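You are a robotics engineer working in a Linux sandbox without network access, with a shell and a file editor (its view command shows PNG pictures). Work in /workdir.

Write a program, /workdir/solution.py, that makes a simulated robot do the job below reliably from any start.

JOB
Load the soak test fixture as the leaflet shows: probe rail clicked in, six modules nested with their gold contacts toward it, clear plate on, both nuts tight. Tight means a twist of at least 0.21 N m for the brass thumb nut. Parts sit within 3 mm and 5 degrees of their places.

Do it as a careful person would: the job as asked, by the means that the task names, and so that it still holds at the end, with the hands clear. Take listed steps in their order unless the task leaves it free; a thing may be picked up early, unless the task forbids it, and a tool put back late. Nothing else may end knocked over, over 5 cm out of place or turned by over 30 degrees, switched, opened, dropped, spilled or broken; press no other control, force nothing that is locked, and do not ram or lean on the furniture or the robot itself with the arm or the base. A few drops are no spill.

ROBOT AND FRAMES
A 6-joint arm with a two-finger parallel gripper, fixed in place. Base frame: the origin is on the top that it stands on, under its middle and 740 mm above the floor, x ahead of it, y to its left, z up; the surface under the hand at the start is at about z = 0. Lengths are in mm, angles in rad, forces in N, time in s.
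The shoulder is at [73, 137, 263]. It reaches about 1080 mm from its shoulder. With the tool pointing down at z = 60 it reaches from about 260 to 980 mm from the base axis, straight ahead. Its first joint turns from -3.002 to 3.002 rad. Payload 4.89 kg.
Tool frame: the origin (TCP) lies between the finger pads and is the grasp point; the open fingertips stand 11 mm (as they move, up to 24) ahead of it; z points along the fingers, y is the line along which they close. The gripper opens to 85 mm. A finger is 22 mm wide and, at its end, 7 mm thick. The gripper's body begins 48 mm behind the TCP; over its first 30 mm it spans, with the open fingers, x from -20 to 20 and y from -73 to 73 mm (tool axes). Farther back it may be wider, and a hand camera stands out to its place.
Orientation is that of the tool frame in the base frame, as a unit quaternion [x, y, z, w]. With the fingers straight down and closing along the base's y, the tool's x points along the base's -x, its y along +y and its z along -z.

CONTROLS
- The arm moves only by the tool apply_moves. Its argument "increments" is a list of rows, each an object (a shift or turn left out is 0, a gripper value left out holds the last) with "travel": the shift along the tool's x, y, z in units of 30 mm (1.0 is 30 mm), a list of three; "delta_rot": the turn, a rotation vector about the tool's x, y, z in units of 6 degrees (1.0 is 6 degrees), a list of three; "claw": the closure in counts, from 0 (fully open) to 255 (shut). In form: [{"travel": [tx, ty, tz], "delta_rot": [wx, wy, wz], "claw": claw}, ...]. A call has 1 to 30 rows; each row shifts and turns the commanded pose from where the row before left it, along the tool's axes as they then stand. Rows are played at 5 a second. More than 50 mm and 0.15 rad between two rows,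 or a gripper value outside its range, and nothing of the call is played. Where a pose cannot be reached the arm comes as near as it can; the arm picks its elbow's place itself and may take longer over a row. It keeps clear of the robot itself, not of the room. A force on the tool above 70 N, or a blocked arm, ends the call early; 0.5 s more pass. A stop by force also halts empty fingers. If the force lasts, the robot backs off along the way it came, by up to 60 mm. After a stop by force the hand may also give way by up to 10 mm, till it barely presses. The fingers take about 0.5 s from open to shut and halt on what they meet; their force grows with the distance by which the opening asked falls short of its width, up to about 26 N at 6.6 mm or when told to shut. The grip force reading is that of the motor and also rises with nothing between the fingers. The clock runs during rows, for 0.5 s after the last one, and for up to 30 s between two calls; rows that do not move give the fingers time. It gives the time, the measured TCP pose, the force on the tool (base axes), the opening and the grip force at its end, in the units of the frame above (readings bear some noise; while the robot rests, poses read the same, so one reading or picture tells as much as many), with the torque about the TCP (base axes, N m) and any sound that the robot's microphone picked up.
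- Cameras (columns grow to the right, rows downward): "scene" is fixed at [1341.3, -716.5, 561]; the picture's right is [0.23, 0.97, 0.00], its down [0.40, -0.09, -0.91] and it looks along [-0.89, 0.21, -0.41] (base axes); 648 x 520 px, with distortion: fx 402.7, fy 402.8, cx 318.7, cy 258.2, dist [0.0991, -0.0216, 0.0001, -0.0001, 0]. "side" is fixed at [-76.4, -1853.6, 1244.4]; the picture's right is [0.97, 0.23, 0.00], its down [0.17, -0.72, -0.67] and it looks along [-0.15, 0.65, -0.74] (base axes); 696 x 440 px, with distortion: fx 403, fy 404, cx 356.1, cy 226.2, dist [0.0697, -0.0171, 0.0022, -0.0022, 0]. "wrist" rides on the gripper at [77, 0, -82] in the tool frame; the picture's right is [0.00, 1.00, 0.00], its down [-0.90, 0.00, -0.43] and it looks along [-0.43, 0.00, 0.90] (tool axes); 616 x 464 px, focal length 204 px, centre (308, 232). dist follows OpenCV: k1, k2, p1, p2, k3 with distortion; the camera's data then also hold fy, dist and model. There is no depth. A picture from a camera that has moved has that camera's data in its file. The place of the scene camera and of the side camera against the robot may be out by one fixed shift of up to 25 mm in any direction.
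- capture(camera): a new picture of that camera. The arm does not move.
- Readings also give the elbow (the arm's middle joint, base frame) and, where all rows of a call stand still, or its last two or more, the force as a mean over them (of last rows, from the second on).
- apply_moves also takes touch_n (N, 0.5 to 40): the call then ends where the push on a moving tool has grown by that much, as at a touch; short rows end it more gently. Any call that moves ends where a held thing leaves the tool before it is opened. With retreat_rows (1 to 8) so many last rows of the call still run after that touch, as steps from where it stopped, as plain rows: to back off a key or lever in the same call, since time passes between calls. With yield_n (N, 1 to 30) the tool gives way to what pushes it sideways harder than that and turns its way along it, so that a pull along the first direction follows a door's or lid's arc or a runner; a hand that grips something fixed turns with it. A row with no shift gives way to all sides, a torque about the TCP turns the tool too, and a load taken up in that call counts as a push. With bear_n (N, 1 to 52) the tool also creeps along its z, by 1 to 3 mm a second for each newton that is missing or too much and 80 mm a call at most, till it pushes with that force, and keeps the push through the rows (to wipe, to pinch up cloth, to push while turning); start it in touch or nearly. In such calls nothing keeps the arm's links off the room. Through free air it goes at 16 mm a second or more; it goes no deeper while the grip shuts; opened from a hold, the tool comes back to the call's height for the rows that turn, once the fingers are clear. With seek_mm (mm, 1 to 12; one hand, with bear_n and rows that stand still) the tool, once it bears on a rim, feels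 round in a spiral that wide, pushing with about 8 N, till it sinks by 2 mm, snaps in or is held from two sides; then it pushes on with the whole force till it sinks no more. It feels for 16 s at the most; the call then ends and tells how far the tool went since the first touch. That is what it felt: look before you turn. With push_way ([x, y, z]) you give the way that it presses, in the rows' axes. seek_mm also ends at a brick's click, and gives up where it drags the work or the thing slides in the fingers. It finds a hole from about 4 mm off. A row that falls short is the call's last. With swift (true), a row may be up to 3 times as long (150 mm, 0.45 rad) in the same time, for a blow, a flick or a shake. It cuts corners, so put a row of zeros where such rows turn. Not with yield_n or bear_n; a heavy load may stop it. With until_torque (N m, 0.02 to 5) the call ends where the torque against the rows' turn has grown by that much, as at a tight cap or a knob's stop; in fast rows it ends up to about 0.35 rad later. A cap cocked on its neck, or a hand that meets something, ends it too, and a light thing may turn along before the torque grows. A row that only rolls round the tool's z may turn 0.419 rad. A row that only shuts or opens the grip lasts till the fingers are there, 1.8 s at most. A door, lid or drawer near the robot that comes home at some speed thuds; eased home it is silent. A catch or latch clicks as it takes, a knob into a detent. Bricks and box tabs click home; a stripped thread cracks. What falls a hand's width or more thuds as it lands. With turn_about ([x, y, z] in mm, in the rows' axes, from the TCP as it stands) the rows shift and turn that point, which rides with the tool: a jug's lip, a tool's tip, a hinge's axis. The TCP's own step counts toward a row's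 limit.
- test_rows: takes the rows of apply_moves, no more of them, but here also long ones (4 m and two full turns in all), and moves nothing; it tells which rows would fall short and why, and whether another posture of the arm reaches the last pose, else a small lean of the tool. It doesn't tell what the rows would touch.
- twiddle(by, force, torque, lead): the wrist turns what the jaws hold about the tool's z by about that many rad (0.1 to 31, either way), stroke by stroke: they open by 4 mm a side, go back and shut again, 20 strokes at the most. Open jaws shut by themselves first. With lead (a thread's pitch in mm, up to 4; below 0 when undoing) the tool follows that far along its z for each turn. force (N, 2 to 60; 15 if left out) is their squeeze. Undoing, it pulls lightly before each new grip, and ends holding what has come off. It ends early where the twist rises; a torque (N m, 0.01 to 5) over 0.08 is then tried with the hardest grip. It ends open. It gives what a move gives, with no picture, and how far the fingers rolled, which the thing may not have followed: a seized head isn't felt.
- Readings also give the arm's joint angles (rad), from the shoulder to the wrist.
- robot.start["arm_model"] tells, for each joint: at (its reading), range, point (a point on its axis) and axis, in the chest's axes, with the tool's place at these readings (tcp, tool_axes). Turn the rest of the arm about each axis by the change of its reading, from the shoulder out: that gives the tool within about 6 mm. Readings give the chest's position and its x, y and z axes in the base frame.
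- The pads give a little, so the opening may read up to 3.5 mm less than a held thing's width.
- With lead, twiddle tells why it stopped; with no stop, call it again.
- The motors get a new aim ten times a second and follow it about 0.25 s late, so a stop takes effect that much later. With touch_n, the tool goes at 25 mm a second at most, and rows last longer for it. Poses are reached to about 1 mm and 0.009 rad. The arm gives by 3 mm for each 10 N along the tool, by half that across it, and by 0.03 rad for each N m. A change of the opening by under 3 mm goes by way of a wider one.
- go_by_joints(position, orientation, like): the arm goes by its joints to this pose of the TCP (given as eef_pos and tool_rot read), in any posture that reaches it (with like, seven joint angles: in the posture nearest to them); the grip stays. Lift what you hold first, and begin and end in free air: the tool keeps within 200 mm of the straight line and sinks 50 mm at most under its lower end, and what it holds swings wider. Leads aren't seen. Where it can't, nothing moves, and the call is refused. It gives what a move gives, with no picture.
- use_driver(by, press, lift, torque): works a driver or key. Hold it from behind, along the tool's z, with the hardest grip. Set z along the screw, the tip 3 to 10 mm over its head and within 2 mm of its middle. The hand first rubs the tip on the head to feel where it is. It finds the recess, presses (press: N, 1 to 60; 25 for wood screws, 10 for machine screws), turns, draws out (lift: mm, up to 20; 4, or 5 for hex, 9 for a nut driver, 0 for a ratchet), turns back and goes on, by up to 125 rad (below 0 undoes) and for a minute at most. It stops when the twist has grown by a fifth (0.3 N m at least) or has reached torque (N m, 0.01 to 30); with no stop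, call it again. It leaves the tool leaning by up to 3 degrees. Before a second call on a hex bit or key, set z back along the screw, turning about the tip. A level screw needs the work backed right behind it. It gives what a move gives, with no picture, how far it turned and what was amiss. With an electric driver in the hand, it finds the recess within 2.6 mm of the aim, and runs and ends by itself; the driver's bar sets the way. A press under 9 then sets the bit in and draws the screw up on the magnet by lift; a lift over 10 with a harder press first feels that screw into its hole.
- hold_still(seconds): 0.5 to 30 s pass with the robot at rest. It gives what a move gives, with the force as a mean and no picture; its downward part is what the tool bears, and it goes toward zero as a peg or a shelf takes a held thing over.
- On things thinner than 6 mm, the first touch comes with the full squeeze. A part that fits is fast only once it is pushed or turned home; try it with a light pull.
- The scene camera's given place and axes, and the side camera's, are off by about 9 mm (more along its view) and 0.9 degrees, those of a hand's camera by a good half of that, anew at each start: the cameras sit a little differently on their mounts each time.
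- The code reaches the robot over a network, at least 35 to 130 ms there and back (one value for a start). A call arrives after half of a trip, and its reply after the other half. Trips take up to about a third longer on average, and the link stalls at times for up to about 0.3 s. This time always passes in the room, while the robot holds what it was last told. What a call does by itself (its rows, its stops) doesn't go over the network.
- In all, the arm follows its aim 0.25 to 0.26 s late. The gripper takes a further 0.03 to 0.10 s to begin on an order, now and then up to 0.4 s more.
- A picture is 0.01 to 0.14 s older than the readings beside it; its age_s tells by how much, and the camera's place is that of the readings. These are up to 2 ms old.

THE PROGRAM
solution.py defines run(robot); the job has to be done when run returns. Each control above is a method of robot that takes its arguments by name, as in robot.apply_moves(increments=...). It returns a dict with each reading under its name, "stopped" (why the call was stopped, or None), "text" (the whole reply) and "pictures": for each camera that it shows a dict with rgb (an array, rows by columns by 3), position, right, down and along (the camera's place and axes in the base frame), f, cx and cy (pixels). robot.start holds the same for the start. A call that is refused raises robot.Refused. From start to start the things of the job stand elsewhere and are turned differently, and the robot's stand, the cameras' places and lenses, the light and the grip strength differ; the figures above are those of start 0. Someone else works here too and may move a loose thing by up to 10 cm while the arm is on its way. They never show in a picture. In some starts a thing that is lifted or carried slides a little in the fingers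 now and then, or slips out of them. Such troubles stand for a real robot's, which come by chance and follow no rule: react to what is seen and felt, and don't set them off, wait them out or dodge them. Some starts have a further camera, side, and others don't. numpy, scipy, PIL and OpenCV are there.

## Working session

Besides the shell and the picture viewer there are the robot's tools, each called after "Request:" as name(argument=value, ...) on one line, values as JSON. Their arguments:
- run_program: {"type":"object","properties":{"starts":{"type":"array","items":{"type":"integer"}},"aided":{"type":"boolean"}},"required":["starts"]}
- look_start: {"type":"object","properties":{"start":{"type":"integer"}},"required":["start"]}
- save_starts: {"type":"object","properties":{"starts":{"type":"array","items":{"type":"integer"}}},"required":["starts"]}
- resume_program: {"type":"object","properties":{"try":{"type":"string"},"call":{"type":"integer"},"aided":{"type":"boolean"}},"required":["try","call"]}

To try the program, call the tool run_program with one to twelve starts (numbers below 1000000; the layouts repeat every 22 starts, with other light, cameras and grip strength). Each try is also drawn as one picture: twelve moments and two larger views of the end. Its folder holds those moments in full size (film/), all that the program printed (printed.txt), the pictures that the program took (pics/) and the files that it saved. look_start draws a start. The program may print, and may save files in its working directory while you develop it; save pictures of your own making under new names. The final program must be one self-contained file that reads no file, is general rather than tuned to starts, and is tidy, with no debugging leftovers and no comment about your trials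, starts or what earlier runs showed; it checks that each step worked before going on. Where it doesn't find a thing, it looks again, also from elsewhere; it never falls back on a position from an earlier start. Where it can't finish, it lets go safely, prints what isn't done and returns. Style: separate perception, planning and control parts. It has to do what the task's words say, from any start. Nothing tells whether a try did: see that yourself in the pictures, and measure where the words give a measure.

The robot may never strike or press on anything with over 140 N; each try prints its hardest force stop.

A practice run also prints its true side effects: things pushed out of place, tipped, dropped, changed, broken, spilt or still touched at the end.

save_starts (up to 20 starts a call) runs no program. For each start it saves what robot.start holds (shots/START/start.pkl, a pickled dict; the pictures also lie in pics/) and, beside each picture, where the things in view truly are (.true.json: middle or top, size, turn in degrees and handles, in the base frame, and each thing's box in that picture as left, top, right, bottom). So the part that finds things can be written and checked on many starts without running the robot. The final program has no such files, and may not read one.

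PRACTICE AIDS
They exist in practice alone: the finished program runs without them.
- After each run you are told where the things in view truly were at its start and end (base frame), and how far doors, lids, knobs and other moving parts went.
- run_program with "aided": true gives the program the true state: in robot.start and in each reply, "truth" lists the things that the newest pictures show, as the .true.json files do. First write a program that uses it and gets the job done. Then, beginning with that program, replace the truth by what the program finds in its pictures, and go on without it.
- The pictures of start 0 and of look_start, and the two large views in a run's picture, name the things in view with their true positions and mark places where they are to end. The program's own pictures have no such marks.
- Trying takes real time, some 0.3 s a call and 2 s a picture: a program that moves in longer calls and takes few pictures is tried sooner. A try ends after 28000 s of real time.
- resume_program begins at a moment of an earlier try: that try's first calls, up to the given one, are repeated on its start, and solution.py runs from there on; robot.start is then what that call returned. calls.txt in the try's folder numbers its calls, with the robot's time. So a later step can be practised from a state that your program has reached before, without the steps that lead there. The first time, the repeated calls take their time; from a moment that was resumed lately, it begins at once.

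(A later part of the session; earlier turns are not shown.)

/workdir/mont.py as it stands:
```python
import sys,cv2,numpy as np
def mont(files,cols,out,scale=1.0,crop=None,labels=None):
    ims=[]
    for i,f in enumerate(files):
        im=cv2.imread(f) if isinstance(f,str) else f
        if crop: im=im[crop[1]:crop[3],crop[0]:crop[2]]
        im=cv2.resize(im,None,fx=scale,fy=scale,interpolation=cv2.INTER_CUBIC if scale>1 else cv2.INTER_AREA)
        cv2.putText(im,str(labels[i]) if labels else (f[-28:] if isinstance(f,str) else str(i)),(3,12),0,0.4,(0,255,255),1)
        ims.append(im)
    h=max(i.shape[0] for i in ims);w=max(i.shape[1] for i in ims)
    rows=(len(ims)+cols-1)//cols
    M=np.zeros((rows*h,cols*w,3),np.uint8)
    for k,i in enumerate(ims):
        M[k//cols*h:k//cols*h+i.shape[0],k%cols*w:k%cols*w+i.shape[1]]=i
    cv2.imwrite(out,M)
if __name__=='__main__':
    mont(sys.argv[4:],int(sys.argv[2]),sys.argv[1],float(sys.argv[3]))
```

```bash
cd /workdir; cat src/c_vision.py
```

```text
# =====================================================================================
# Perception: pictures, and fitting a shape to them
# =====================================================================================

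CAMERA_ON_TOOL = pose((77, 0, -82), axes=nearest_rotation(np.transpose([[0, 1, 0], [-0.903, 0, -0.43], [-0.43, 0, 0.903]])))


def fingertip_reach(opening):
    """How far the fingertips stand ahead of the TCP."""
    return float(np.interp(opening, [16, 28, 44, 60, 85], [24.2, 23.7, 22.0, 18.9, 10.9]))


def smooth(image, sigma):
    return cv2.GaussianBlur(image, (0, 0), sigma, borderType=cv2.BORDER_REPLICATE) if sigma > 0 else image


def ramp(value, low, high):
    return np.clip((value - low) / (high - low), 0, 1).astype(np.float32)


class Mount:
    """Where the hand camera truly sits on the tool."""

    def __init__(self):
        self.frame = CAMERA_ON_TOOL


class View:
    """One picture of the hand camera, with the tool's pose and the colour classes of its pixels."""

    def __init__(self, picture, place, opening, mount):
        rgb = np.asarray(picture["rgb"])
        self.focal, self.centre = picture["f"], np.array([picture["cx"], picture["cy"]]) - 0.5
        axes = nearest_rotation(np.transpose([picture["right"], picture["down"], picture["along"]]))
        self.tool = pose(place, axes=axes @ CAMERA_ON_TOOL[:3, :3].T)
        self.mount = mount
        self.rgb = rgb.astype(np.float32)
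        self.size = np.array(rgb.shape[1::-1])
        self.clear = 1 - self.hand_mask(opening, 3.0)
        self.grey = self.rgb.mean(axis=2)
        red, green, blue = np.moveaxis(smooth(self.rgb, 0.7), 2, 0)
        hand = self.hand_mask(opening, -8.0) > 0
        tints = [(a - b) / ((red + green + blue) / 3 + 60) for a, b in ((blue, red), (red, green), (green, blue))]
        cool, rosy, warm = [tint - np.median(tint[hand]) for tint in tints]
        self.maps = {"bench": ramp(cool, 0.06, 0.16), "tray": ramp(rosy, 0.08, 0.17) * ramp(-warm, -0.06, 0.0),
                     "gold": ramp(warm, 0.12, 0.22), "red": ramp(rosy, 0.3, 0.45)}
        self.maps["plain"] = 1 - np.clip(sum(self.maps.values()), 0, 1)
        blue_parts = self.grey[self.maps["bench"] > 0.9]
        level = np.median(blue_parts if blue_parts.size > 500 else self.grey)
        self.maps["white"] = self.maps["plain"] * ramp(self.grey / level, 1.05, 1.35)
        self.maps["dark"] = self.maps["plain"] - self.maps["white"]

    @property
    def camera(self):
        return self.tool @ self.mount.frame

    def pixels(self, in_camera):
        return in_camera[..., :2] / np.maximum(in_camera[..., 2:], 1.0) * self.focal + self.centre

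    def project(self, points):
        return self.pixels(transform(inverse(self.camera), points))

    def ground(self, pixel, height):
        """The point at this height that a pixel shows."""
        camera = self.camera
        ray = camera[:3, :3] @ np.r_[(np.asarray(pixel) - self.centre) / self.focal, 1]
        return camera[:3, 3] + ray * (height - camera[2, 3]) / ray[2]

    def hand_mask(self, opening, margin):
        mask = np.zeros(self.size[::-1], np.uint8)
        inner, tip = opening / 2 - margin / 6, fingertip_reach(opening) + margin / 3
        half = 11 + margin / 3
        solids = [[(x, y, z) for x in (-8, 17 + margin) for y in (-40, 40) for z in (-54 + margin, -70)]]
        for side in (-1, 1) if margin > 0 else ():
            finger = [(x, side * y, z) for x in (-half, half) for y in (inner, inner + 8 + margin) for z in (tip, -60)]
            solids.append(finger + [(20, side * 73, z) for z in (-45, -70)])
        for solid in solids:
            outline = self.pixels(transform(inverse(self.mount.frame), solid))
            cv2.fillConvexPoly(mask, cv2.convexHull(np.round(outline).astype(np.int32)), 1)
        return mask.astype(np.float32)

    def unhidden(self, solids):
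        """1 where a pixel shows neither the hand nor one of these convex solids."""
        mask = np.zeros(self.size[::-1], np.uint8)
        for solid in solids:
            points = transform(inverse(self.camera), solid)
            front, back = points[points[:, 2] >= 10], points[points[:, 2] < 10]
            cuts = [a + (b - a) * (a[2] - 10) / (a[2] - b[2]) for a in front for b in back]
            if len(front):
                outline = np.round(self.pixels(np.vstack([front] + cuts))).astype(np.int32)
                cv2.fillConvexPoly(mask, cv2.convexHull(outline), 1)
        return self.clear * (1 - cv2.dilate(mask, np.ones((5, 5), np.uint8)))

    def sample(self, image, points):
        """The image's values at a grid of points in the room; 0 outside the picture."""
        at = self.project(points).astype(np.float32)
        return cv2.remap(image, at[..., 0], at[..., 1], cv2.INTER_LINEAR)

    def window(self, shape, relative, margin):
        """The part of the picture that holds a shape, as (corner, size), or None."""
        points = transform(relative, shape.hull)
        if points[:, 2].min() < 15:
            return None
        outline = self.pixels(points)
        low = np.maximum(np.floor(outline.min(0) - margin), 0).astype(int)
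        high = np.minimum(np.ceil(outline.max(0) + margin), self.size).astype(int)
        return (low, high - low) if (high - low).min() > 2 * margin else None

    def render(self, shape, relative, window, scale):
        """Patch numbers and inverse depths of a shape that stands at `relative` in the camera's frame."""
        corner, size = window
        points = transform(relative, shape.corners)
        normals = shape.normals @ relative[:3, :3].T
        offsets = np.sum(normals * points[shape.starts[:-1]], axis=1)
        outline = (self.pixels(points) - corner + 0.5) * scale - 0.5
        rays = [(((np.arange(size[i] * scale) + 0.5) / scale - 0.5 + corner[i] - self.centre[i]) / self.focal)
                .astype(np.float32) for i in (0, 1)]
        patches = np.zeros(size[::-1] * scale, np.uint8)
        nearness = np.zeros(size[::-1] * scale, np.float32)
        for i in np.flatnonzero(offsets < -1):
            polygon = outline[shape.starts[i]:shape.starts[i + 1]]
            x0, y0 = np.maximum(polygon.min(0), 0).astype(int)
            x1, y1 = np.minimum(polygon.max(0) + 1, size * scale).astype(int)
            if x1 <= x0 or y1 <= y0:
                continue
            xs, ys = np.arange(x0, x1, dtype=np.float32), np.arange(y0, y1, dtype=np.float32)[:, None]
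            edges = (np.roll(polygon, -1, axis=0) - polygon).astype(np.float32)
            sense = np.sign(np.sum(polygon[:, 0] * edges[:, 1] - polygon[:, 1] * edges[:, 0]))
            a, b, c = (normals[i] / offsets[i]).astype(np.float32)
            near = a * rays[0][x0:x1] + (b * rays[1][y0:y1, None] + c)
            shown = near > nearness[y0:y1, x0:x1]
            for (px, py), (ex, ey) in zip(polygon.tolist(), (edges * sense).tolist()):
                shown &= ex * (ys - py) >= ey * (xs - px)
            patches[y0:y1, x0:x1][shown] = shape.patch_of[i]
            np.copyto(nearness[y0:y1, x0:x1], near, where=shown)
        return patches, nearness


def crop(image, window):
    (x, y), (width, height) = window
    return image[y:y + height, x:x + width]


def shrink(image, window):
    return cv2.resize(image, tuple(int(n) for n in window[1]), interpolation=cv2.INTER_AREA)


def find_edges(shape, relative, view, reach):
    """Where the picture shows the borders of a shape's materials, looked for within `reach` pixels.

    Gives the shape's points, the pixels found, the borders' normals in the picture and weights."""
    window, scale = view.window(shape, relative, 4), 2
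    if window is None:
        return np.zeros((0, 3)), np.zeros((0, 2)), np.zeros((0, 2)), np.zeros(0)
    patches, nearness = view.render(shape, relative, window, scale)
    points = transform(relative, shape.marks)
    at = view.pixels(points)
    along = view.pixels(points + shape.tangents @ relative[:3, :3].T) - at
    along /= np.linalg.norm(along, axis=1, keepdims=True) + 1e-9
    across = along[:, ::-1] * [1, -1]
    across *= np.sign(np.sum(across * (at - view.pixels(transform(relative, shape.inward))), axis=1))[:, None]

    def beside(image, offset):
        spot = np.floor((at + across * offset - window[0] + 0.5) * scale).astype(int)
        x, y = np.clip(spot, 0, window[1] * scale - 1).T
        return image[y, x]

    own, other = shape.patch_of[shape.face_of], beside(patches, 0.8)
    facing = np.sum((shape.normals @ relative[:3, :3].T)[shape.face_of] * points, axis=1) < 0
    usable = facing & (beside(patches, -0.6) == own) & (beside(patches, -1.8) == own) & (beside(patches, 1.8) == other)
    usable &= (shape.materials[own] != shape.materials[other]) & (beside(nearness, 0.8) * (points[:, 2] - 1.5) < 1)
    usable &= (shape.materials[own] != "clutter") & (shape.materials[other] != "clutter")
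    usable &= np.all((at > 3) & (at < view.size - 4), axis=1)
    if not usable.any():
        return np.zeros((0, 3)), np.zeros((0, 2)), np.zeros((0, 2)), np.zeros(0)
    at, along, across = at[usable], along[usable], across[usable]
    contrast = (shape.tones[other] - shape.tones[own])[usable, None]

    offsets = np.arange(-reach - 1.5, reach + 1.51, 0.25)
    line = (at[:, None] + offsets[:, None] * across[:, None]).astype(np.float32)
    profile = sum(cv2.remap(view.rgb, line + (k * along[:, None]).astype(np.float32), None, cv2.INTER_CUBIC)
                  for k in (-0.8, 0, 0.8)) / 3
    change, offsets = profile[:, 6:] - profile[:, :-6], offsets[3:-3]
    strength = np.linalg.norm(change, axis=2) * ((np.abs(contrast) < 0.18) | (change.sum(axis=2) * contrast > 0))
    strength *= cv2.remap(view.clear, line, None, cv2.INTER_LINEAR).min(axis=1, keepdims=True)
    peaks = strength * (strength >= ndimage.maximum_filter1d(strength, 5, axis=1)) * (np.abs(offsets) <= reach)
    best = np.argmax(np.sqrt(peaks) * np.exp(-0.5 * (offsets / reach) ** 2), axis=1)
    height = peaks[np.arange(len(best)), best]
    crest = np.maximum(strength - 0.7 * height[:, None], 0) * (np.abs(offsets - offsets[best, None]) <= 1.0)
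    found = at + across * ((crest @ offsets) / (crest.sum(axis=1) + 1e-9))[:, None]
    return shape.marks[usable], found, across, ramp(height, 6, 25)


def adjust(shape, views, relative_pose, spreads, reaches):
    """The values, about zero and with these spreads, for which relative_pose(values, view) fits all views."""
    spreads = np.asarray(spreads, float)
    free = np.flatnonzero(spreads)

    def values_of(scaled):
        values = np.zeros(len(spreads))
        values[free] = scaled * spreads[free]
        return values

    def misses(scaled):
        return np.concatenate([np.sum((view.pixels(transform(relative_pose(values_of(scaled), view), marks)) - found)
                                      * across, axis=1) for view, (marks, found, across, _) in zip(views, edges)])

    scaled = np.zeros(len(free))
    for reach in reaches:
        edges = [find_edges(shape, relative_pose(values_of(scaled), view), view, reach) for view in views]
        trust = np.concatenate([edge[3] for edge in edges])
        miss = misses(scaled)
        slopes = np.array([misses(scaled + step) - miss for step in np.eye(len(free)) * 1e-4]).T / 1e-4
        step = np.zeros(len(free))
        for tolerance in reach * np.array([1, 0.7, 0.5, 0.35, 0.3, 0.25, 0.25, 0.25]):
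            weight = trust / (tolerance ** 2 + (miss + slopes @ step) ** 2) / 8
            step = -np.linalg.solve(slopes.T * weight @ slopes + np.eye(len(free)), slopes.T @ (weight * miss) + scaled)
        scaled = scaled + step
    return values_of(scaled)


def nudged(frame, values, pivot):
    """The frame shifted by values[:3] and turned by values[3:] about a pivot."""
    turn = rotation(values[3:6])
    return pose(pivot - turn @ pivot + values[:3], axes=turn) @ frame


RESTING = (20, 20, 0, 0, 0, 0.3)
ANYHOW = (20, 20, 8, 0.3, 0.3, 0.3)
FROM_AFAR = (6, 4, 2.5, 1.5, 1.5)
FROM_NEAR = (2.5, 1.5, 1.5)


def fit_pose(shape, frame, views, spreads=RESTING, reaches=FROM_AFAR):
    """A thing's pose in the room, refined from a rough one."""
    pivot = transform(frame, shape.middle)
    return nudged(frame, adjust(shape, views, lambda values, view: inverse(view.camera) @ nudged(frame, values, pivot),
                                spreads, reaches), pivot)


def calibrate(fixture, views, mount, reaches):
    """Refines the camera's mount in place and gives the fixture's pose, from views all round it."""
    def mounted(values):
        return CAMERA_ON_TOOL @ nudged(error, values[6:], np.zeros(3))

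    def relative_pose(values, view):
        return inverse(view.tool @ mounted(values)) @ nudged(fixture, values, fixture[:3, 3])

    error = inverse(CAMERA_ON_TOOL) @ mount.frame
    values = adjust(SHAPES["fixture"], views, relative_pose, RESTING + (5, 5, 8, 0.02, 0.02, 0.02), reaches)
    mount.frame = mounted(values)
    return nudged(fixture, values, fixture[:3, 3])
```

```bash
cd /workdir; cat src/d_find.py src/k_kin.py
```

```text
# =====================================================================================
# Perception: finding the things
# =====================================================================================

class Chart:
    """The colour classes of several pictures, laid on one level square."""

    def __init__(self, views, centre, half, cell, height, solids=()):
        self.cell, steps = cell, np.arange(-half, half + cell / 2, cell)
        self.points = np.dstack([*np.meshgrid(centre[0] + steps, centre[1] + steps), np.full((len(steps),) * 2, height)])
        self.maps, self.weight = dict.fromkeys(views[0].maps, 0), 0
        for view in views:
            offset = self.points - view.camera[:3, 3]
            distance = np.linalg.norm(offset, axis=2)
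            weight = ((offset[..., 2] / distance) ** 2 * (300 / distance) ** 2).astype(np.float32)
            at = view.project(self.points).astype(np.float32)
            weight *= cv2.remap(view.unhidden(solids), at, None, cv2.INTER_LINEAR) * (offset @ view.camera[:3, 2] > 10)
            self.weight = self.weight + weight
            for name, image in view.maps.items():
                self.maps[name] = self.maps[name] + weight * cv2.remap(image, at, None, cv2.INTER_LINEAR)
        self.maps = {name: image / (self.weight + 1e-9) for name, image in self.maps.items()}
        self.seen = (self.weight > 0.01).astype(np.float32)

    def mean_under(self, image, kernel, least_seen):
        """The mean of what was seen of a map under a kernel, and whether enough of it was seen."""
        kernel = kernel.astype(np.float32) / kernel.sum()
        share, total = (cv2.filter2D(part, -1, kernel, borderType=cv2.BORDER_CONSTANT) for part in (self.seen, image * self.seen))
        return total / np.maximum(share, 1e-3), share > least_seen

    def kernel_axes(self, radius, yaw):
        steps = np.arange(-int(radius / self.cell), int(radius / self.cell) + 1) * self.cell
        x, y = np.meshgrid(steps, steps)
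        return x * np.cos(yaw) + y * np.sin(yaw), y * np.cos(yaw) - x * np.sin(yaw)

    def standing_out(self, inner_map, inner, ring_map, ring):
        inside, inside_seen = self.mean_under(inner_map, inner, 0.6)
        around, around_seen = self.mean_under(ring_map, ring, 0.3)
        return (inside - around) * (inside_seen & around_seen)

    def best_rectangle(self, inner_map, ring_map, length, width, ring, allowed=1.0):
        """Score and pose of the rectangle that stands out best from a ring round it."""
        best = (-1.0, None)
        for yaw in np.arange(0, np.pi, min(0.15, 3.5 * self.cell / length)):
            x, y = self.kernel_axes(np.hypot(length, width) / 2 + 1.5 * ring, yaw)
            outside = np.maximum(np.abs(x) - length / 2, np.abs(y) - width / 2)
            score = self.standing_out(inner_map, outside < 0, ring_map, (outside > 3) & (outside < ring)) * allowed
            spot = np.unravel_index(np.argmax(score), score.shape)
            if score[spot] > best[0]:
                best = (float(score[spot]), pose(self.points[spot] * [1, 1, 0], yaw))
        return best

    def spots(self, image, radius, ring, least, allowed=1.0):
        """Scores and places of round patches that stand out, best first."""
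        distance = np.hypot(*self.kernel_axes(ring + 8, 0))
        score = self.standing_out(image, distance < radius, image, (distance > ring) & (distance < ring + 8))
        score = smooth(score, 3 / self.cell) * allowed
        found = []
        while score.max() > least and len(found) < 12:
            spot = np.unravel_index(np.argmax(score), score.shape)
            found.append((float(score[spot]), self.points[spot] * [1, 1, 0]))
            score[np.linalg.norm(self.points - self.points[spot], axis=2) < 2.4 * radius] = 0
        return found

    def within(self, frame, half_x, half_y):
        local = transform(inverse(frame), self.points)
        return (np.abs(local[..., 0]) < half_x) & (np.abs(local[..., 1]) < half_y)


def box_corners(x, y, z):
    return np.array([(a, b, c) for a in x for b in y for c in z], float)


PEDESTAL = ((-117.0, 152.0), (-214.0, 137.0), (60.0, 102.0))
ROBOT_BASE = [box_corners(*PEDESTAL), box_corners((-20, 140), (-80, 80), (100, 330))]


def solid_of(kind, frame):
    return transform(frame, SHAPES[kind].hull)


def find_fixture(views):
    """The fixture's rough pose, without regard to its label's side, or None."""
    chart = Chart(views, (400, 0), 800, 6, DECK_Z, ROBOT_BASE)
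    score, frame = chart.best_rectangle(chart.maps["dark"], 1 - chart.maps["bench"], 280, 156, 24)
    return fit_pose(SHAPES["fixture"], frame, views, reaches=(8, 6, 4, 3)) if score > 0.3 else None


def label_forward(fixture, views):
    """The fixture's pose, turned so that its white name label is on the +y side."""
    def brightness(side):
        levels = []
        for view in views:
            camera = transform(inverse(fixture), view.camera[:3, 3])
            if side * camera[1] - 78 > 0.25 * camera[2]:
                strip = transform(fixture, [[(x, 78 * side, 7) for x in range(-40, 41, 4)]])
                if view.sample(view.clear, strip).min() > 0.99:
                    deck = view.sample(view.grey, transform(fixture, [[(x, 45 * side, DECK_Z) for x in (-105, -95, 95, 105)]]))
                    levels.append(view.sample(view.grey, strip).mean() / (np.median(deck) + 10))
        return np.mean(levels) if levels else 1.0

    return fixture if brightness(1) >= brightness(-1) else fixture @ pose(yaw=np.pi)


def find_bench(views, fixture):
    """The bench top's pose (axes near the fixture's) and its half sizes."""
    chart = Chart(views, fixture[:3, 3], 1100, 6, 0, ROBOT_BASE)
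    blue = cv2.morphologyEx(((chart.maps["bench"] > 0.5) * chart.seen).astype(np.uint8), cv2.MORPH_OPEN, np.ones((5, 5)))
    labels, _ = ndimage.label(blue | chart.within(fixture, 190, 130))
    top = labels == labels[labels.shape[0] // 2, labels.shape[1] // 2]
    centre, size, degrees = cv2.minAreaRect(chart.points[top][:, :2].astype(np.float32))
    turn = np.radians(degrees) - yaw_of(fixture)
    if abs(wrap(turn, np.pi)) > np.pi / 4:
        size = size[::-1]
    return pose((*centre, 0), yaw_of(fixture) + wrap(turn, np.pi / 2)), np.array(size) / 2


def find_leaflet(views, fixture):
    """The pose of the leaflet's stand, or None. Its foot is a long white edge that faces the fixture."""
    chart = Chart(views, fixture[:3, 3], 650, 6, 0, ROBOT_BASE)
    toward = fixture[:3, 3] - chart.points
    best = (0.3, None)
    for yaw in yaw_of(fixture) + np.arange(-np.pi, np.pi, 0.07):
        x, y = chart.kernel_axes(LEAFLET_WIDTH / 2 + 50, yaw)
        beyond = np.abs(x) - LEAFLET_WIDTH / 2
        face = (beyond < 0) & (y < 0) & (y > -40)
        ring = (beyond < 40) & (y < 20) & (y > -40) & ~((beyond < 4) & (y < 4))
        score = chart.standing_out(chart.maps["white"], face, 1 - chart.maps["bench"], ring)
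        score *= (toward @ heading(yaw + np.pi / 2) > 0.6 * np.linalg.norm(toward, axis=2))
        spot = np.unravel_index(np.argmax(score), score.shape)
        if score[spot] > best[0]:
            best = (score[spot], pose(chart.points[spot], yaw))
    return None if best[1] is None else fit_pose(SHAPES["leaflet"], best[1], views, reaches=(10, 8, 5, 3))


def rough_parts(kind, chart, allowed):
    """Scores and rough poses of what looks like a part of this kind, best first."""
    maps = chart.maps
    if kind == "rail":
        found = [chart.best_rectangle(maps["white"], maps["white"], 198, 24, 22, allowed)]
    elif kind == "plate":
        found = [chart.best_rectangle(maps["red"], maps["red"], 78, 16, 22, allowed)]
    elif kind == "nut":
        found = [(score, pose(place)) for score, place in chart.spots(maps["gold"], 12, 20, 0.15, allowed)]
    else:
        steel = np.maximum(maps["plain"] - 3 * maps["gold"], 0)
        found = [(score, pose(place)) for score, place in chart.spots(steel, 13, 28, 0.2, allowed)]
    return [entry for entry in found if entry[0] > 0.15]


class Kinematics:
    """The arm's joints as screw axes, taken from the robot's own arm model."""

    def __init__(self, start):
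        model = start["arm_model"]
        chest = pose(start["chest position"], axes=nearest_rotation(np.transpose(start["chest axes"])))
        self.used = [i for i, axis in enumerate(model["axis"]) if np.linalg.norm(axis) > 0.5]
        self.home = np.array(model["at"])[self.used]
        self.limits = np.array(model["range"])[self.used]
        self.points = transform(chest, model["point"])[self.used]
        axes = np.array(model["axis"])[self.used] @ chest[:3, :3].T
        self.axes = axes / np.linalg.norm(axes, axis=1, keepdims=True)
        self.tool = chest @ pose(model["tcp"], axes=nearest_rotation(np.transpose(model["tool_axes"])))
        self.centre = self.points[0] * [1, 1, 0]

    def forward(self, joints):
        """The tool's pose, and a point on and the direction of each joint's axis."""
        motion, points, axes = np.eye(4), np.zeros((6, 3)), np.zeros((6, 3))
        for i in range(6):
            points[i] = motion[:3, :3] @ self.points[i] + motion[:3, 3]
            axes[i] = motion[:3, :3] @ self.axes[i]
            step = np.eye(4)
            step[:3, :3] = rotation(axes[i] * (joints[i] - self.home[i]))
            step[:3, 3] = points[i] - step[:3, :3] @ points[i]
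            motion = step @ motion
        return motion @ self.tool, points, axes

    def solve(self, target, seed):
        """The joint angles near the seed that give this pose, or None."""
        joints = np.array(seed, float)
        for _ in range(30):
            tool, points, axes = self.forward(joints)
            error = np.r_[target[:3, 3] - tool[:3, 3], 300 * rotation_vector(target[:3, :3] @ tool[:3, :3].T)]
            if np.linalg.norm(error) < 0.5:
                return joints
            jacobian = np.r_[np.cross(axes, tool[:3, 3] - points).T, 300 * axes.T]
            step = np.linalg.solve(jacobian.T @ jacobian + 25 * np.eye(6), jacobian.T @ error)
            joints += step * min(1.0, 0.4 / np.abs(step).max())
        return None

    def within_limits(self, joints):
        margin = np.array([0.1, 0.1, 0.16, 0.1, 0.1, 0.07])
        return bool(np.all(joints > self.limits[:, 0] + margin) and np.all(joints < self.limits[:, 1] - margin))

    def azimuth(self, place):
        return np.arctan2(place[1] - self.centre[1], place[0] - self.centre[0])

    def radius(self, place):
        return flat_distance(place, self.centre)

    def posture(self, target):
        """Joint angles for this pose in the arm's starting posture, or None if it is out of reach."""
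        swing = wrap(self.azimuth(target[:3, 3]) - self.azimuth(self.tool[:3, 3]))
        seed = self.home.copy()
        seed[0] += swing
        seed[5] += wrap(swing - tool_yaw(target) + tool_yaw(self.tool))
        joints = self.solve(target, seed)
        if joints is None:
            return None
        joints[5] = wrap(joints[5])
        return joints if self.within_limits(joints) else None


def tool_yaw(tool):
    return yaw_of(tool[:3, :3] @ FINGERS_DOWN)


def tool_lean(tool):
    """The tool's tilt as a rotation vector in its own yawed frame."""
    return rotation_vector(rotation(-UP * tool_yaw(tool)) @ tool[:3, :3] @ FINGERS_DOWN)


def glide(start, end, yaw_change=None, step=45.0, turn=0.13):
    """Poses from start (left out) to end, in steps that one row may take."""
    if yaw_change is None:
        yaw_change = wrap(tool_yaw(end) - tool_yaw(start))
    shift = end[:3, 3] - start[:3, 3]
    yaw, lean = tool_yaw(start), tool_lean(start)
    lean_change = tool_lean(end) - lean
    angle = np.hypot(yaw_change, np.linalg.norm(lean_change))
    count = int(max(1, np.ceil(np.linalg.norm(shift) / step), np.ceil(angle / turn)))
    return [pose(start[:3, 3] + s * shift, yaw + s * yaw_change, rotation(lean + s * lean_change) @ FINGERS_DOWN)
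            for s in np.arange(1, count + 1) / count]


def rows_along(start, poses):
    """The rows of apply_moves that lead through these poses."""
    rows = []
    for before, after in zip([start] + poses, poses):
        step = inverse(before) @ after
        rows.append({"travel": (step[:3, 3] / 30).tolist(),
                     "delta_rot": (rotation_vector(step) / np.radians(6)).tolist()})
    return rows
```

```bash
cd /workdir; cat dev/lib.py dev/data.py dev/collect.py dev/t2.py dev/lay.py
```

```text
import sys,time,glob; sys.path.insert(0,'/workdir/dev'); sys.path.insert(0,'/workdir')
import numpy as np
np.set_printoptions(suppress=True,linewidth=200,precision=2)
for _f in sorted(glob.glob('/workdir/src/*.py')): exec(compile(open(_f).read(),_f,'exec'))
from data import load,bgr
from mont import mont
def views_of(d,mount):
    out=[]
    for e in d['log']:
        v=View(e['pic'],e['tool'][:3,3],e['opening'],mount); v.e=e; out.append(v)
    return out
def overlay(v,shape,frame,zoom=3,margin=12,rel=None):
    rel=inverse(v.camera)@frame if rel is None else rel
    w=v.window(shape,rel,margin)
    if w is None: return np.zeros((50,50,3),np.uint8)
    P,_=v.render(shape,rel,w,zoom)
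    im=cv2.resize(crop(v.rgb,w),None,fx=zoom,fy=zoom,interpolation=cv2.INTER_CUBIC).clip(0,255).astype(np.uint8)[...,::-1].copy()
    e=np.zeros(P.shape,bool); e[1:]|=P[1:]!=P[:-1]; e[:,1:]|=P[:,1:]!=P[:,:-1]
    im[e]=(im[e]*.4+np.array([0,255,0])*.6); return im
def mountinfo(m):
    e=inverse(CAMERA_ON_TOOL)@m.frame; return np.r_[e[:3,3],np.degrees(rotation_vector(e))]
def pinfo(T): return np.r_[T[:3,3],np.degrees(yaw_of(T)),np.degrees(tilt_of(T))]
import pickle,glob,cv2,numpy as np,sys
sys.path.insert(0,'/workdir')
from mont import mont
def load(f):
    d=pickle.load(open(f,'rb'))
    for e in d['log']:
        e['pic']['rgb']=cv2.imdecode(e['pic'].pop('png'),1)
    return d
def bgr(e): return np.ascontiguousarray(e['pic']['rgb'][...,::-1])
import pickle
class Arm0:
    def __init__(s,robot):
        s.r=robot; s.K=Kinematics(robot.start); s.read(robot.start); s.aim=s.tool.copy(); s.log=[]; s.truth=[]; s.note(robot.start)
    def note(s,rep):
        for t in rep.get('truth',[]):
            if not any(t['name']==u['name'] and flat_distance(t['centre'],u['centre'])<3 for u in s.truth): s.truth.append(t)
    def read(s,rep):
        s.rep=rep; s.tool=pose(rep['eef_pos'],axes=quaternion_matrix(rep['tool_rot'])); s.q=np.array(rep['joint angles'])[s.K.used]
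    def play(s,poses,**kw):
        rows=rows_along(s.aim,poses)+[{}]
        for i in range(0,len(rows),30):
            s.read(s.r.apply_moves(increments=rows[i:i+30],**kw))
            if s.rep['stopped'] or 'out of reach' in s.rep['text']:
                print('STOP',s.rep['text'][-300:]); s.aim=s.tool.copy(); return False
        s.aim=poses[-1]; return True
    def go(s,T):
        q=s.K.posture(T)
        if q is None: return False
        dy=wrap(tool_yaw(T)-tool_yaw(s.aim)); want=(q[0]-s.q[0])-(q[5]-s.q[5]); dy+=2*np.pi*round((want-dy)/2/np.pi)
        P=glide(s.aim,T,dy)
        k=int(np.ceil(len(P)/28)); sub=P[::-1][::k][::-1]
        if 'every row' not in s.r.test_rows(increments=rows_along(s.aim,sub))['text']: return False
        return s.play(P)
    def snap(s,tag,**kw):
        rep=s.r.capture(camera='wrist'); s.note(rep); p=dict(rep['pictures']['wrist'])
        p['png']=cv2.imencode('.png',p.pop('rgb'))[1]
        s.log.append(dict(tag=tag,pic=p,tool=s.tool,opening=s.rep['opening'],**kw))
def run(robot):
    a=Arm0(robot); K=a.K
    p=a.tool[:3,3].copy(); p[2]=460; q1=a.q[0]
    a.go(shifted(a.aim,p-a.aim[:3,3]))
    for d in (-135,-45,45,135):
        if a.go(tool_pose(p,q1+np.radians(d))): a.snap('high')
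    parts=[t for t in a.truth if any(w in t['name'] for w in('module','nut','rail','plate'))]
    print(len(parts))
    parts.sort(key=lambda t:K.azimuth(t['centre']))
    rng=np.random.default_rng(0)
    for t in parts:
        c=np.array(t['centre']); big='rail' in t['name'] or 'plate' in t['name']
        h=190 if big else 115
        cur=tool_yaw(a.aim); n=0; done=[]
        for d in (0,60,-60,120,-120,180,30,-30,90,-90,150,-150):
            y=cur+np.radians(d)
            if any(abs(wrap(y-u))<1.0 for u in done): continue
            for off in (77,30,120,170):
                T=tool_pose([*(c+off*heading(y))[:2],h+40*(off>100)],y)
                if T[1,3]<-470 and 250<T[0,3]<800: continue
                if K.posture(T) is None: continue
                L=[u for u in a.truth if u['name']=='leaflet']
                if L:
                    l=transform(inverse(pose(L[0]['centre'],np.radians(L[0]['yaw']))),T[:3,3])
                    if abs(l[0])<330 and l[1]>-110: continue
                if a.go(T): a.snap('near',truth=t); done.append(y); break
            if len(done)>=2: break
    pickle.dump(dict(log=a.log,truth=a.truth,start={k:v for k,v in robot.start.items() if k!='pictures'}),open('data.pkl','wb'))
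from lib import *
import pickle
ims=[];out={}
for f in sorted(glob.glob('/workdir/runs/01[456]_start*/data.pkl')):
    d=load(f); m=Mount(); V=views_of(d,m); H=[v for v in V if v.e['tag']=='high']; t=time.time(); st=int(f.split('/')[-2].split('start')[1])
    F=find_fixture(H)
    if F is None: print(f,'no fixture'); continue
    F0=F; F=calibrate(F,H,m,(6,4,3)); F=calibrate(F,V,m,(8,6,4,2.5,1.5,1.5)); F=label_forward(F,V); t1=time.time()-t
    B,half=find_bench(H,F); L=find_leaflet(H,F)
    tl=[u for u in d['truth'] if u['name']=='leaflet']
    print(st,pinfo(F0)[[0,1,3]],pinfo(F)[[0,1,3]],mountinfo(m),'B',pinfo(inverse(F)@B)[[0,1,3]],half,'L',None if L is None else pinfo(L@pose((0,-96.5,0)))[[0,1,3]],[(u['centre'][:2],u['yaw']) for u in tl],round(t1),round(time.time()-t))
    out[st]=(F,m.frame,B,half,L)
    c=Chart(H,(500,-100),650,3,12,ROBOT_BASE+([solid_of('leaflet',L)] if L is not None else []))
    ims.append((np.dstack([c.maps['bench']*.6+c.maps['white'],c.maps['white']+c.maps['gold']+.4*c.maps['dark'],c.maps['tray']*.5+c.maps['gold']+c.maps['red']+c.maps['white']]).clip(0,1)*255*c.seen[...,None]).astype(np.uint8)[::-1].copy())
pickle.dump(out,open('/workdir/tmp/world.pkl','wb'))
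mont(ims[:12],4,'/workdir/tmp/a.png')
import json,glob,numpy as np
def things(k):
    out=[]
    for f in sorted(glob.glob(f'/workdir/shots/{k}/pics/*.true.json')):
        d=json.load(open(f)); L=d if isinstance(d,list) else d.get('things',d)
        for t in L:
            if not any(t['name']==u['name'] and np.allclose(t.get('centre',t.get('top')),u.get('centre',u.get('top')),atol=2) for u in out): out.append(t)
    return out
if __name__=='__main__':
    print(json.load(open('/workdir/shots/1/pics/000_wrist.true.json')))
    for k in range(22):
        T=things(k); s=f'{k:2d} '
        for key,n in (('plate','P'),('rail','R'),('nut','N'),('module','M'),('tray','T'),('leaflet','L')):
            for t in T:
                if key in t['name']:
                    c=t['centre']; s+=f" {n}({c[0]:.0f},{c[1]:.0f},{t.get('yaw',0):.0f})" if n!='N' else f" N({c[0]:.0f},{c[1]:.0f})"
        print(s)
```

```bash
cd /workdir; python dev/lay.py; ls runs | tr '\n' ' '
```

```text
{'time_s': 0.0, 'things': [{'name': 'silver sensor module', 'centre': [844.0, -385.0, 18.0], 'size': [32.0, 40.0, 28.0], 'yaw': -128.0, 'tilt': 0, 'foot_top_z': [4.0, 32.0], 'box': [300, 341, 317, 360]}, {'name': 'silver sensor module', 'centre': [660.0, -118.0, 14.0], 'size': [32.0, 40.0, 28.0], 'yaw': 54.0, 'tilt': 0, 'foot_top_z': [0.0, 28.0], 'box': [420, 284, 441, 306]}, {'name': 'silver sensor module', 'centre': [791.0, -116.0, 14.0], 'size': [32.0, 40.0, 28.0], 'yaw': -135.0, 'tilt': 0, 'foot_top_z': [0.0, 28.0]}, {'name': 'silver sensor module', 'centre': [580.0, -107.0, 14.0], 'size': [32.0, 40.0, 28.0], 'yaw': -128.0, 'tilt': 0, 'foot_top_z': [0.0, 28.0], 'box': [429, 253, 457, 277]}, {'name': 'silver sensor module', 'centre': [941.0, -386.0, 14.0], 'size': [32.0, 40.0, 28.0], 'yaw': -140.0,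 'tilt': 0, 'foot_top_z': [0.0, 28.0], 'box': [301, 366, 317, 381]}, {'name': 'silver sensor module', 'centre': [537.0, -444.0, 14.0], 'size': [32.0, 40.0, 28.0], 'yaw': 33.0, 'tilt': 0, 'foot_top_z': [0.0, 28.0], 'box': [266, 235, 290, 258]}, {'name': 'clear hold-down plate', 'centre': [135.0, -271.0, 19.0], 'size': [260.0, 112.0, 38.0], 'yaw': 179.0, 'tilt': 0, 'foot_top_z': [0.0, 38.0], 'box': [346, 0, 444, 79]}, {'name': 'white probe rail', 'centre': [307.0, -394.0, 13.0], 'size': [198.0, 41.0, 26.0], 'yaw': -14.0, 'tilt': 0, 'foot_top_z': [0.0, 26.0], 'box': [279, 19, 327, 182]}, {'name': 'brass thumb nut', 'centre': [456.0, -170.0, 7.0], 'size': [28.0, 28.0, 14.0], 'yaw': 27.0, 'tilt': 0, 'foot_top_z': [0.0, 14.0], 'box': [417, 199, 436, 216]}, {'name': 'brass thumb nut', 'centre': [520.0, -377.0, 7.0], 'size': [28.0, 28.0, 14.0], 'yaw': 117.0, 'tilt': 0, 'foot_top_z': [0.0, 14.0], 'box': [304, 232, 319, 247]}, {'name': 'leaflet', 'centre': [505.0, -583.0, 133.0], 'size': [420.0, 193.0, 265.0], 'yaw': 180.0, 'tilt': 0, 'foot_top_z': [0.0, 265.0], 'box': [0, 72, 265, 459]}]}
 0  P(540,-413,-133) R(729,-303,-18) N(381,-299) N(578,-29) M(373,105,35) M(247,-170,-39) M(659,-144,148) M(212,-62,-136) M(325,-192,152) M(370,-232,-59) T(356,94,-36) L(715,43,-44)
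 1  P(135,-271,179) R(307,-394,-14) N(456,-170) N(520,-377) M(844,-385,-128) M(660,-118,54) M(791,-116,-135) M(580,-107,-128) M(941,-386,-140) M(537,-444,33) L(505,-583,180)
 2  P(130,-267,175) R(169,-387,-177) N(541,-109) N(755,-470) M(686,-440,-23) M(602,-94,-66) M(964,-290,40) M(726,-120,-3) M(801,-372,144) M(673,-331,-179) T(765,-330,-180)
 3  P(128,-295,-39) R(528,-414,19) N(774,-474) N(549,-147) M(841,-303,-137) M(936,-202,115) M(792,-115,-143) M(598,-63,175) M(670,-126,145) M(740,-348,-114)
 4  P(154,-495,-79) R(455,-408,-20) N(432,-163) N(778,-123) M(778,-217,38) M(677,-394,111) M(543,-122,137) M(847,-190,-109) M(823,-393,50) M(619,-159,179)
 5  P(182,-291,-178) R(133,-486,57) N(412,-110) N(712,-102) M(825,-455,57) M(547,-99,-124) M(742,-470,93) M(758,-165,-119) M(936,-222,115) M(561,-421,-170) L(480,-579,-180)
 6  P(171,-265,179) R(270,-404,7) N(674,-196) N(505,-129) M(785,-274,4) M(841,-374,110) M(706,-285,140) M(822,-127,-55) M(589,-405,-33) M(586,-112,-83)
 7  P(227,240,-164) R(186,-99,-97) N(588,-25) N(776,257) M(781,12,126) M(922,-38,68) M(673,188,-69) M(757,-114,119) M(563,346,83) M(758,185,114)
 8  P(144,-291,180) R(118,-437,11) N(574,-416) N(607,-115) M(493,-422,161) M(861,-495,-66) M(424,-135,-18) M(922,-357,-44) M(954,-163,167) M(388,-403,137) L(462,-578,-177)
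 9  P(246,-239,100) R(287,-434,178) N(558,-84) N(576,-420) M(810,-178,173) M(817,-344,-120) M(808,-266,177) M(684,-12,-28) M(726,-270,89) M(776,-497,11) L(480,-579,-180)
10  P(167,-253,179) R(220,-376,-177) N(441,-115) N(930,-341) M(873,-138,-1) M(595,-96,54) M(671,-200,-4) M(805,-72,111) M(588,-401,-29) M(817,-276,-14)
11  P(149,-258,-176) R(222,-381,12) N(413,-415) N(493,-150) M(742,-506,-80) M(901,-157,71) M(794,-358,-118) M(537,-56,18) M(801,-159,-48) M(534,-412,-53) L(481,-573,-177)
12  P(285,-169,-95) R(178,-461,-113) N(352,-389) N(788,-197) M(723,-217,22) M(615,-398,-139) M(433,-138,-168) M(886,-122,36) M(581,-91,41) M(442,-408,121) T(765,-330,-180) L(540,-572,179)
13  P(163,-292,178) R(415,-400,7) N(588,-391) N(626,-83) M(822,-327,-177) M(612,-153,101) M(440,-139,156) M(698,-335,-23) M(954,-287,18) M(709,-202,-123) L(544,-559,-177)
14  P(150,-338,86) R(367,-120,-153) N(531,-80) N(724,-143) M(928,-403,-171) M(583,-436,-24) M(473,-426,117) M(663,-223,123) M(794,-436,-52) M(770,-306,-32) L(484,-580,179)
15  P(282,-39,-121) R(462,-126,52) N(592,336) N(638,373) M(926,413,119) M(703,189,-20) M(651,66,26) M(754,293,-167) M(705,100,-164) M(455,265,33)
16  P(169,-305,-158) R(295,-448,-179) N(662,-33) N(712,-88) M(714,-436,137) M(512,-26,151) M(360,-376,-69) M(584,-404,-153) M(831,-360,132) M(466,-435,-85)
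17  P(286,248,-113) R(311,-6,168) N(538,-13) N(713,290) M(832,221,-44) M(638,87,-6) M(873,-60,-40) M(754,219,-2) M(602,-18,-39) M(456,258,-29) T(765,70,180)
18  P(169,-261,173) R(189,-404,179) N(753,-191) N(481,-113) M(723,-366,-162) M(777,-448,79) M(359,-413,45) M(851,-483,159) M(826,-154,170) M(468,-419,160)
19  P(330,34,167) R(213,-90,127) N(283,-286) N(549,-215) M(407,-566,179) M(767,-575,133) M(607,-175,163) M(322,-335,-58) M(635,-250,40) M(701,-357,112) L(151,-412,136)
20  P(309,-188,-142) R(576,-1,-122) N(315,174) N(536,277) M(891,174,-7) M(812,305,110) M(798,169,-14) M(674,107,63) M(604,449,-24) M(526,376,70) L(728,-99,-136)
21  P(81,-287,178) R(109,-392,-178) N(443,-143) N(499,-118) M(558,-343,-169) M(832,-201,-3) M(656,-442,2) M(469,-407,-123) M(649,-116,-57) M(341,-433,-18) L(380,-579,180)
003_start1 004_start1 005_start1 006_start1 007_start1 008_start1 009_start1 010_start1 011_start1 012_start1 013_start1 014_start29 014_start41 015_start22 015_start23 015_start24 015_start25 015_start26 015_start27 015_start28 015_start30 015_start31 015_start32 015_start33 015_start34 
```

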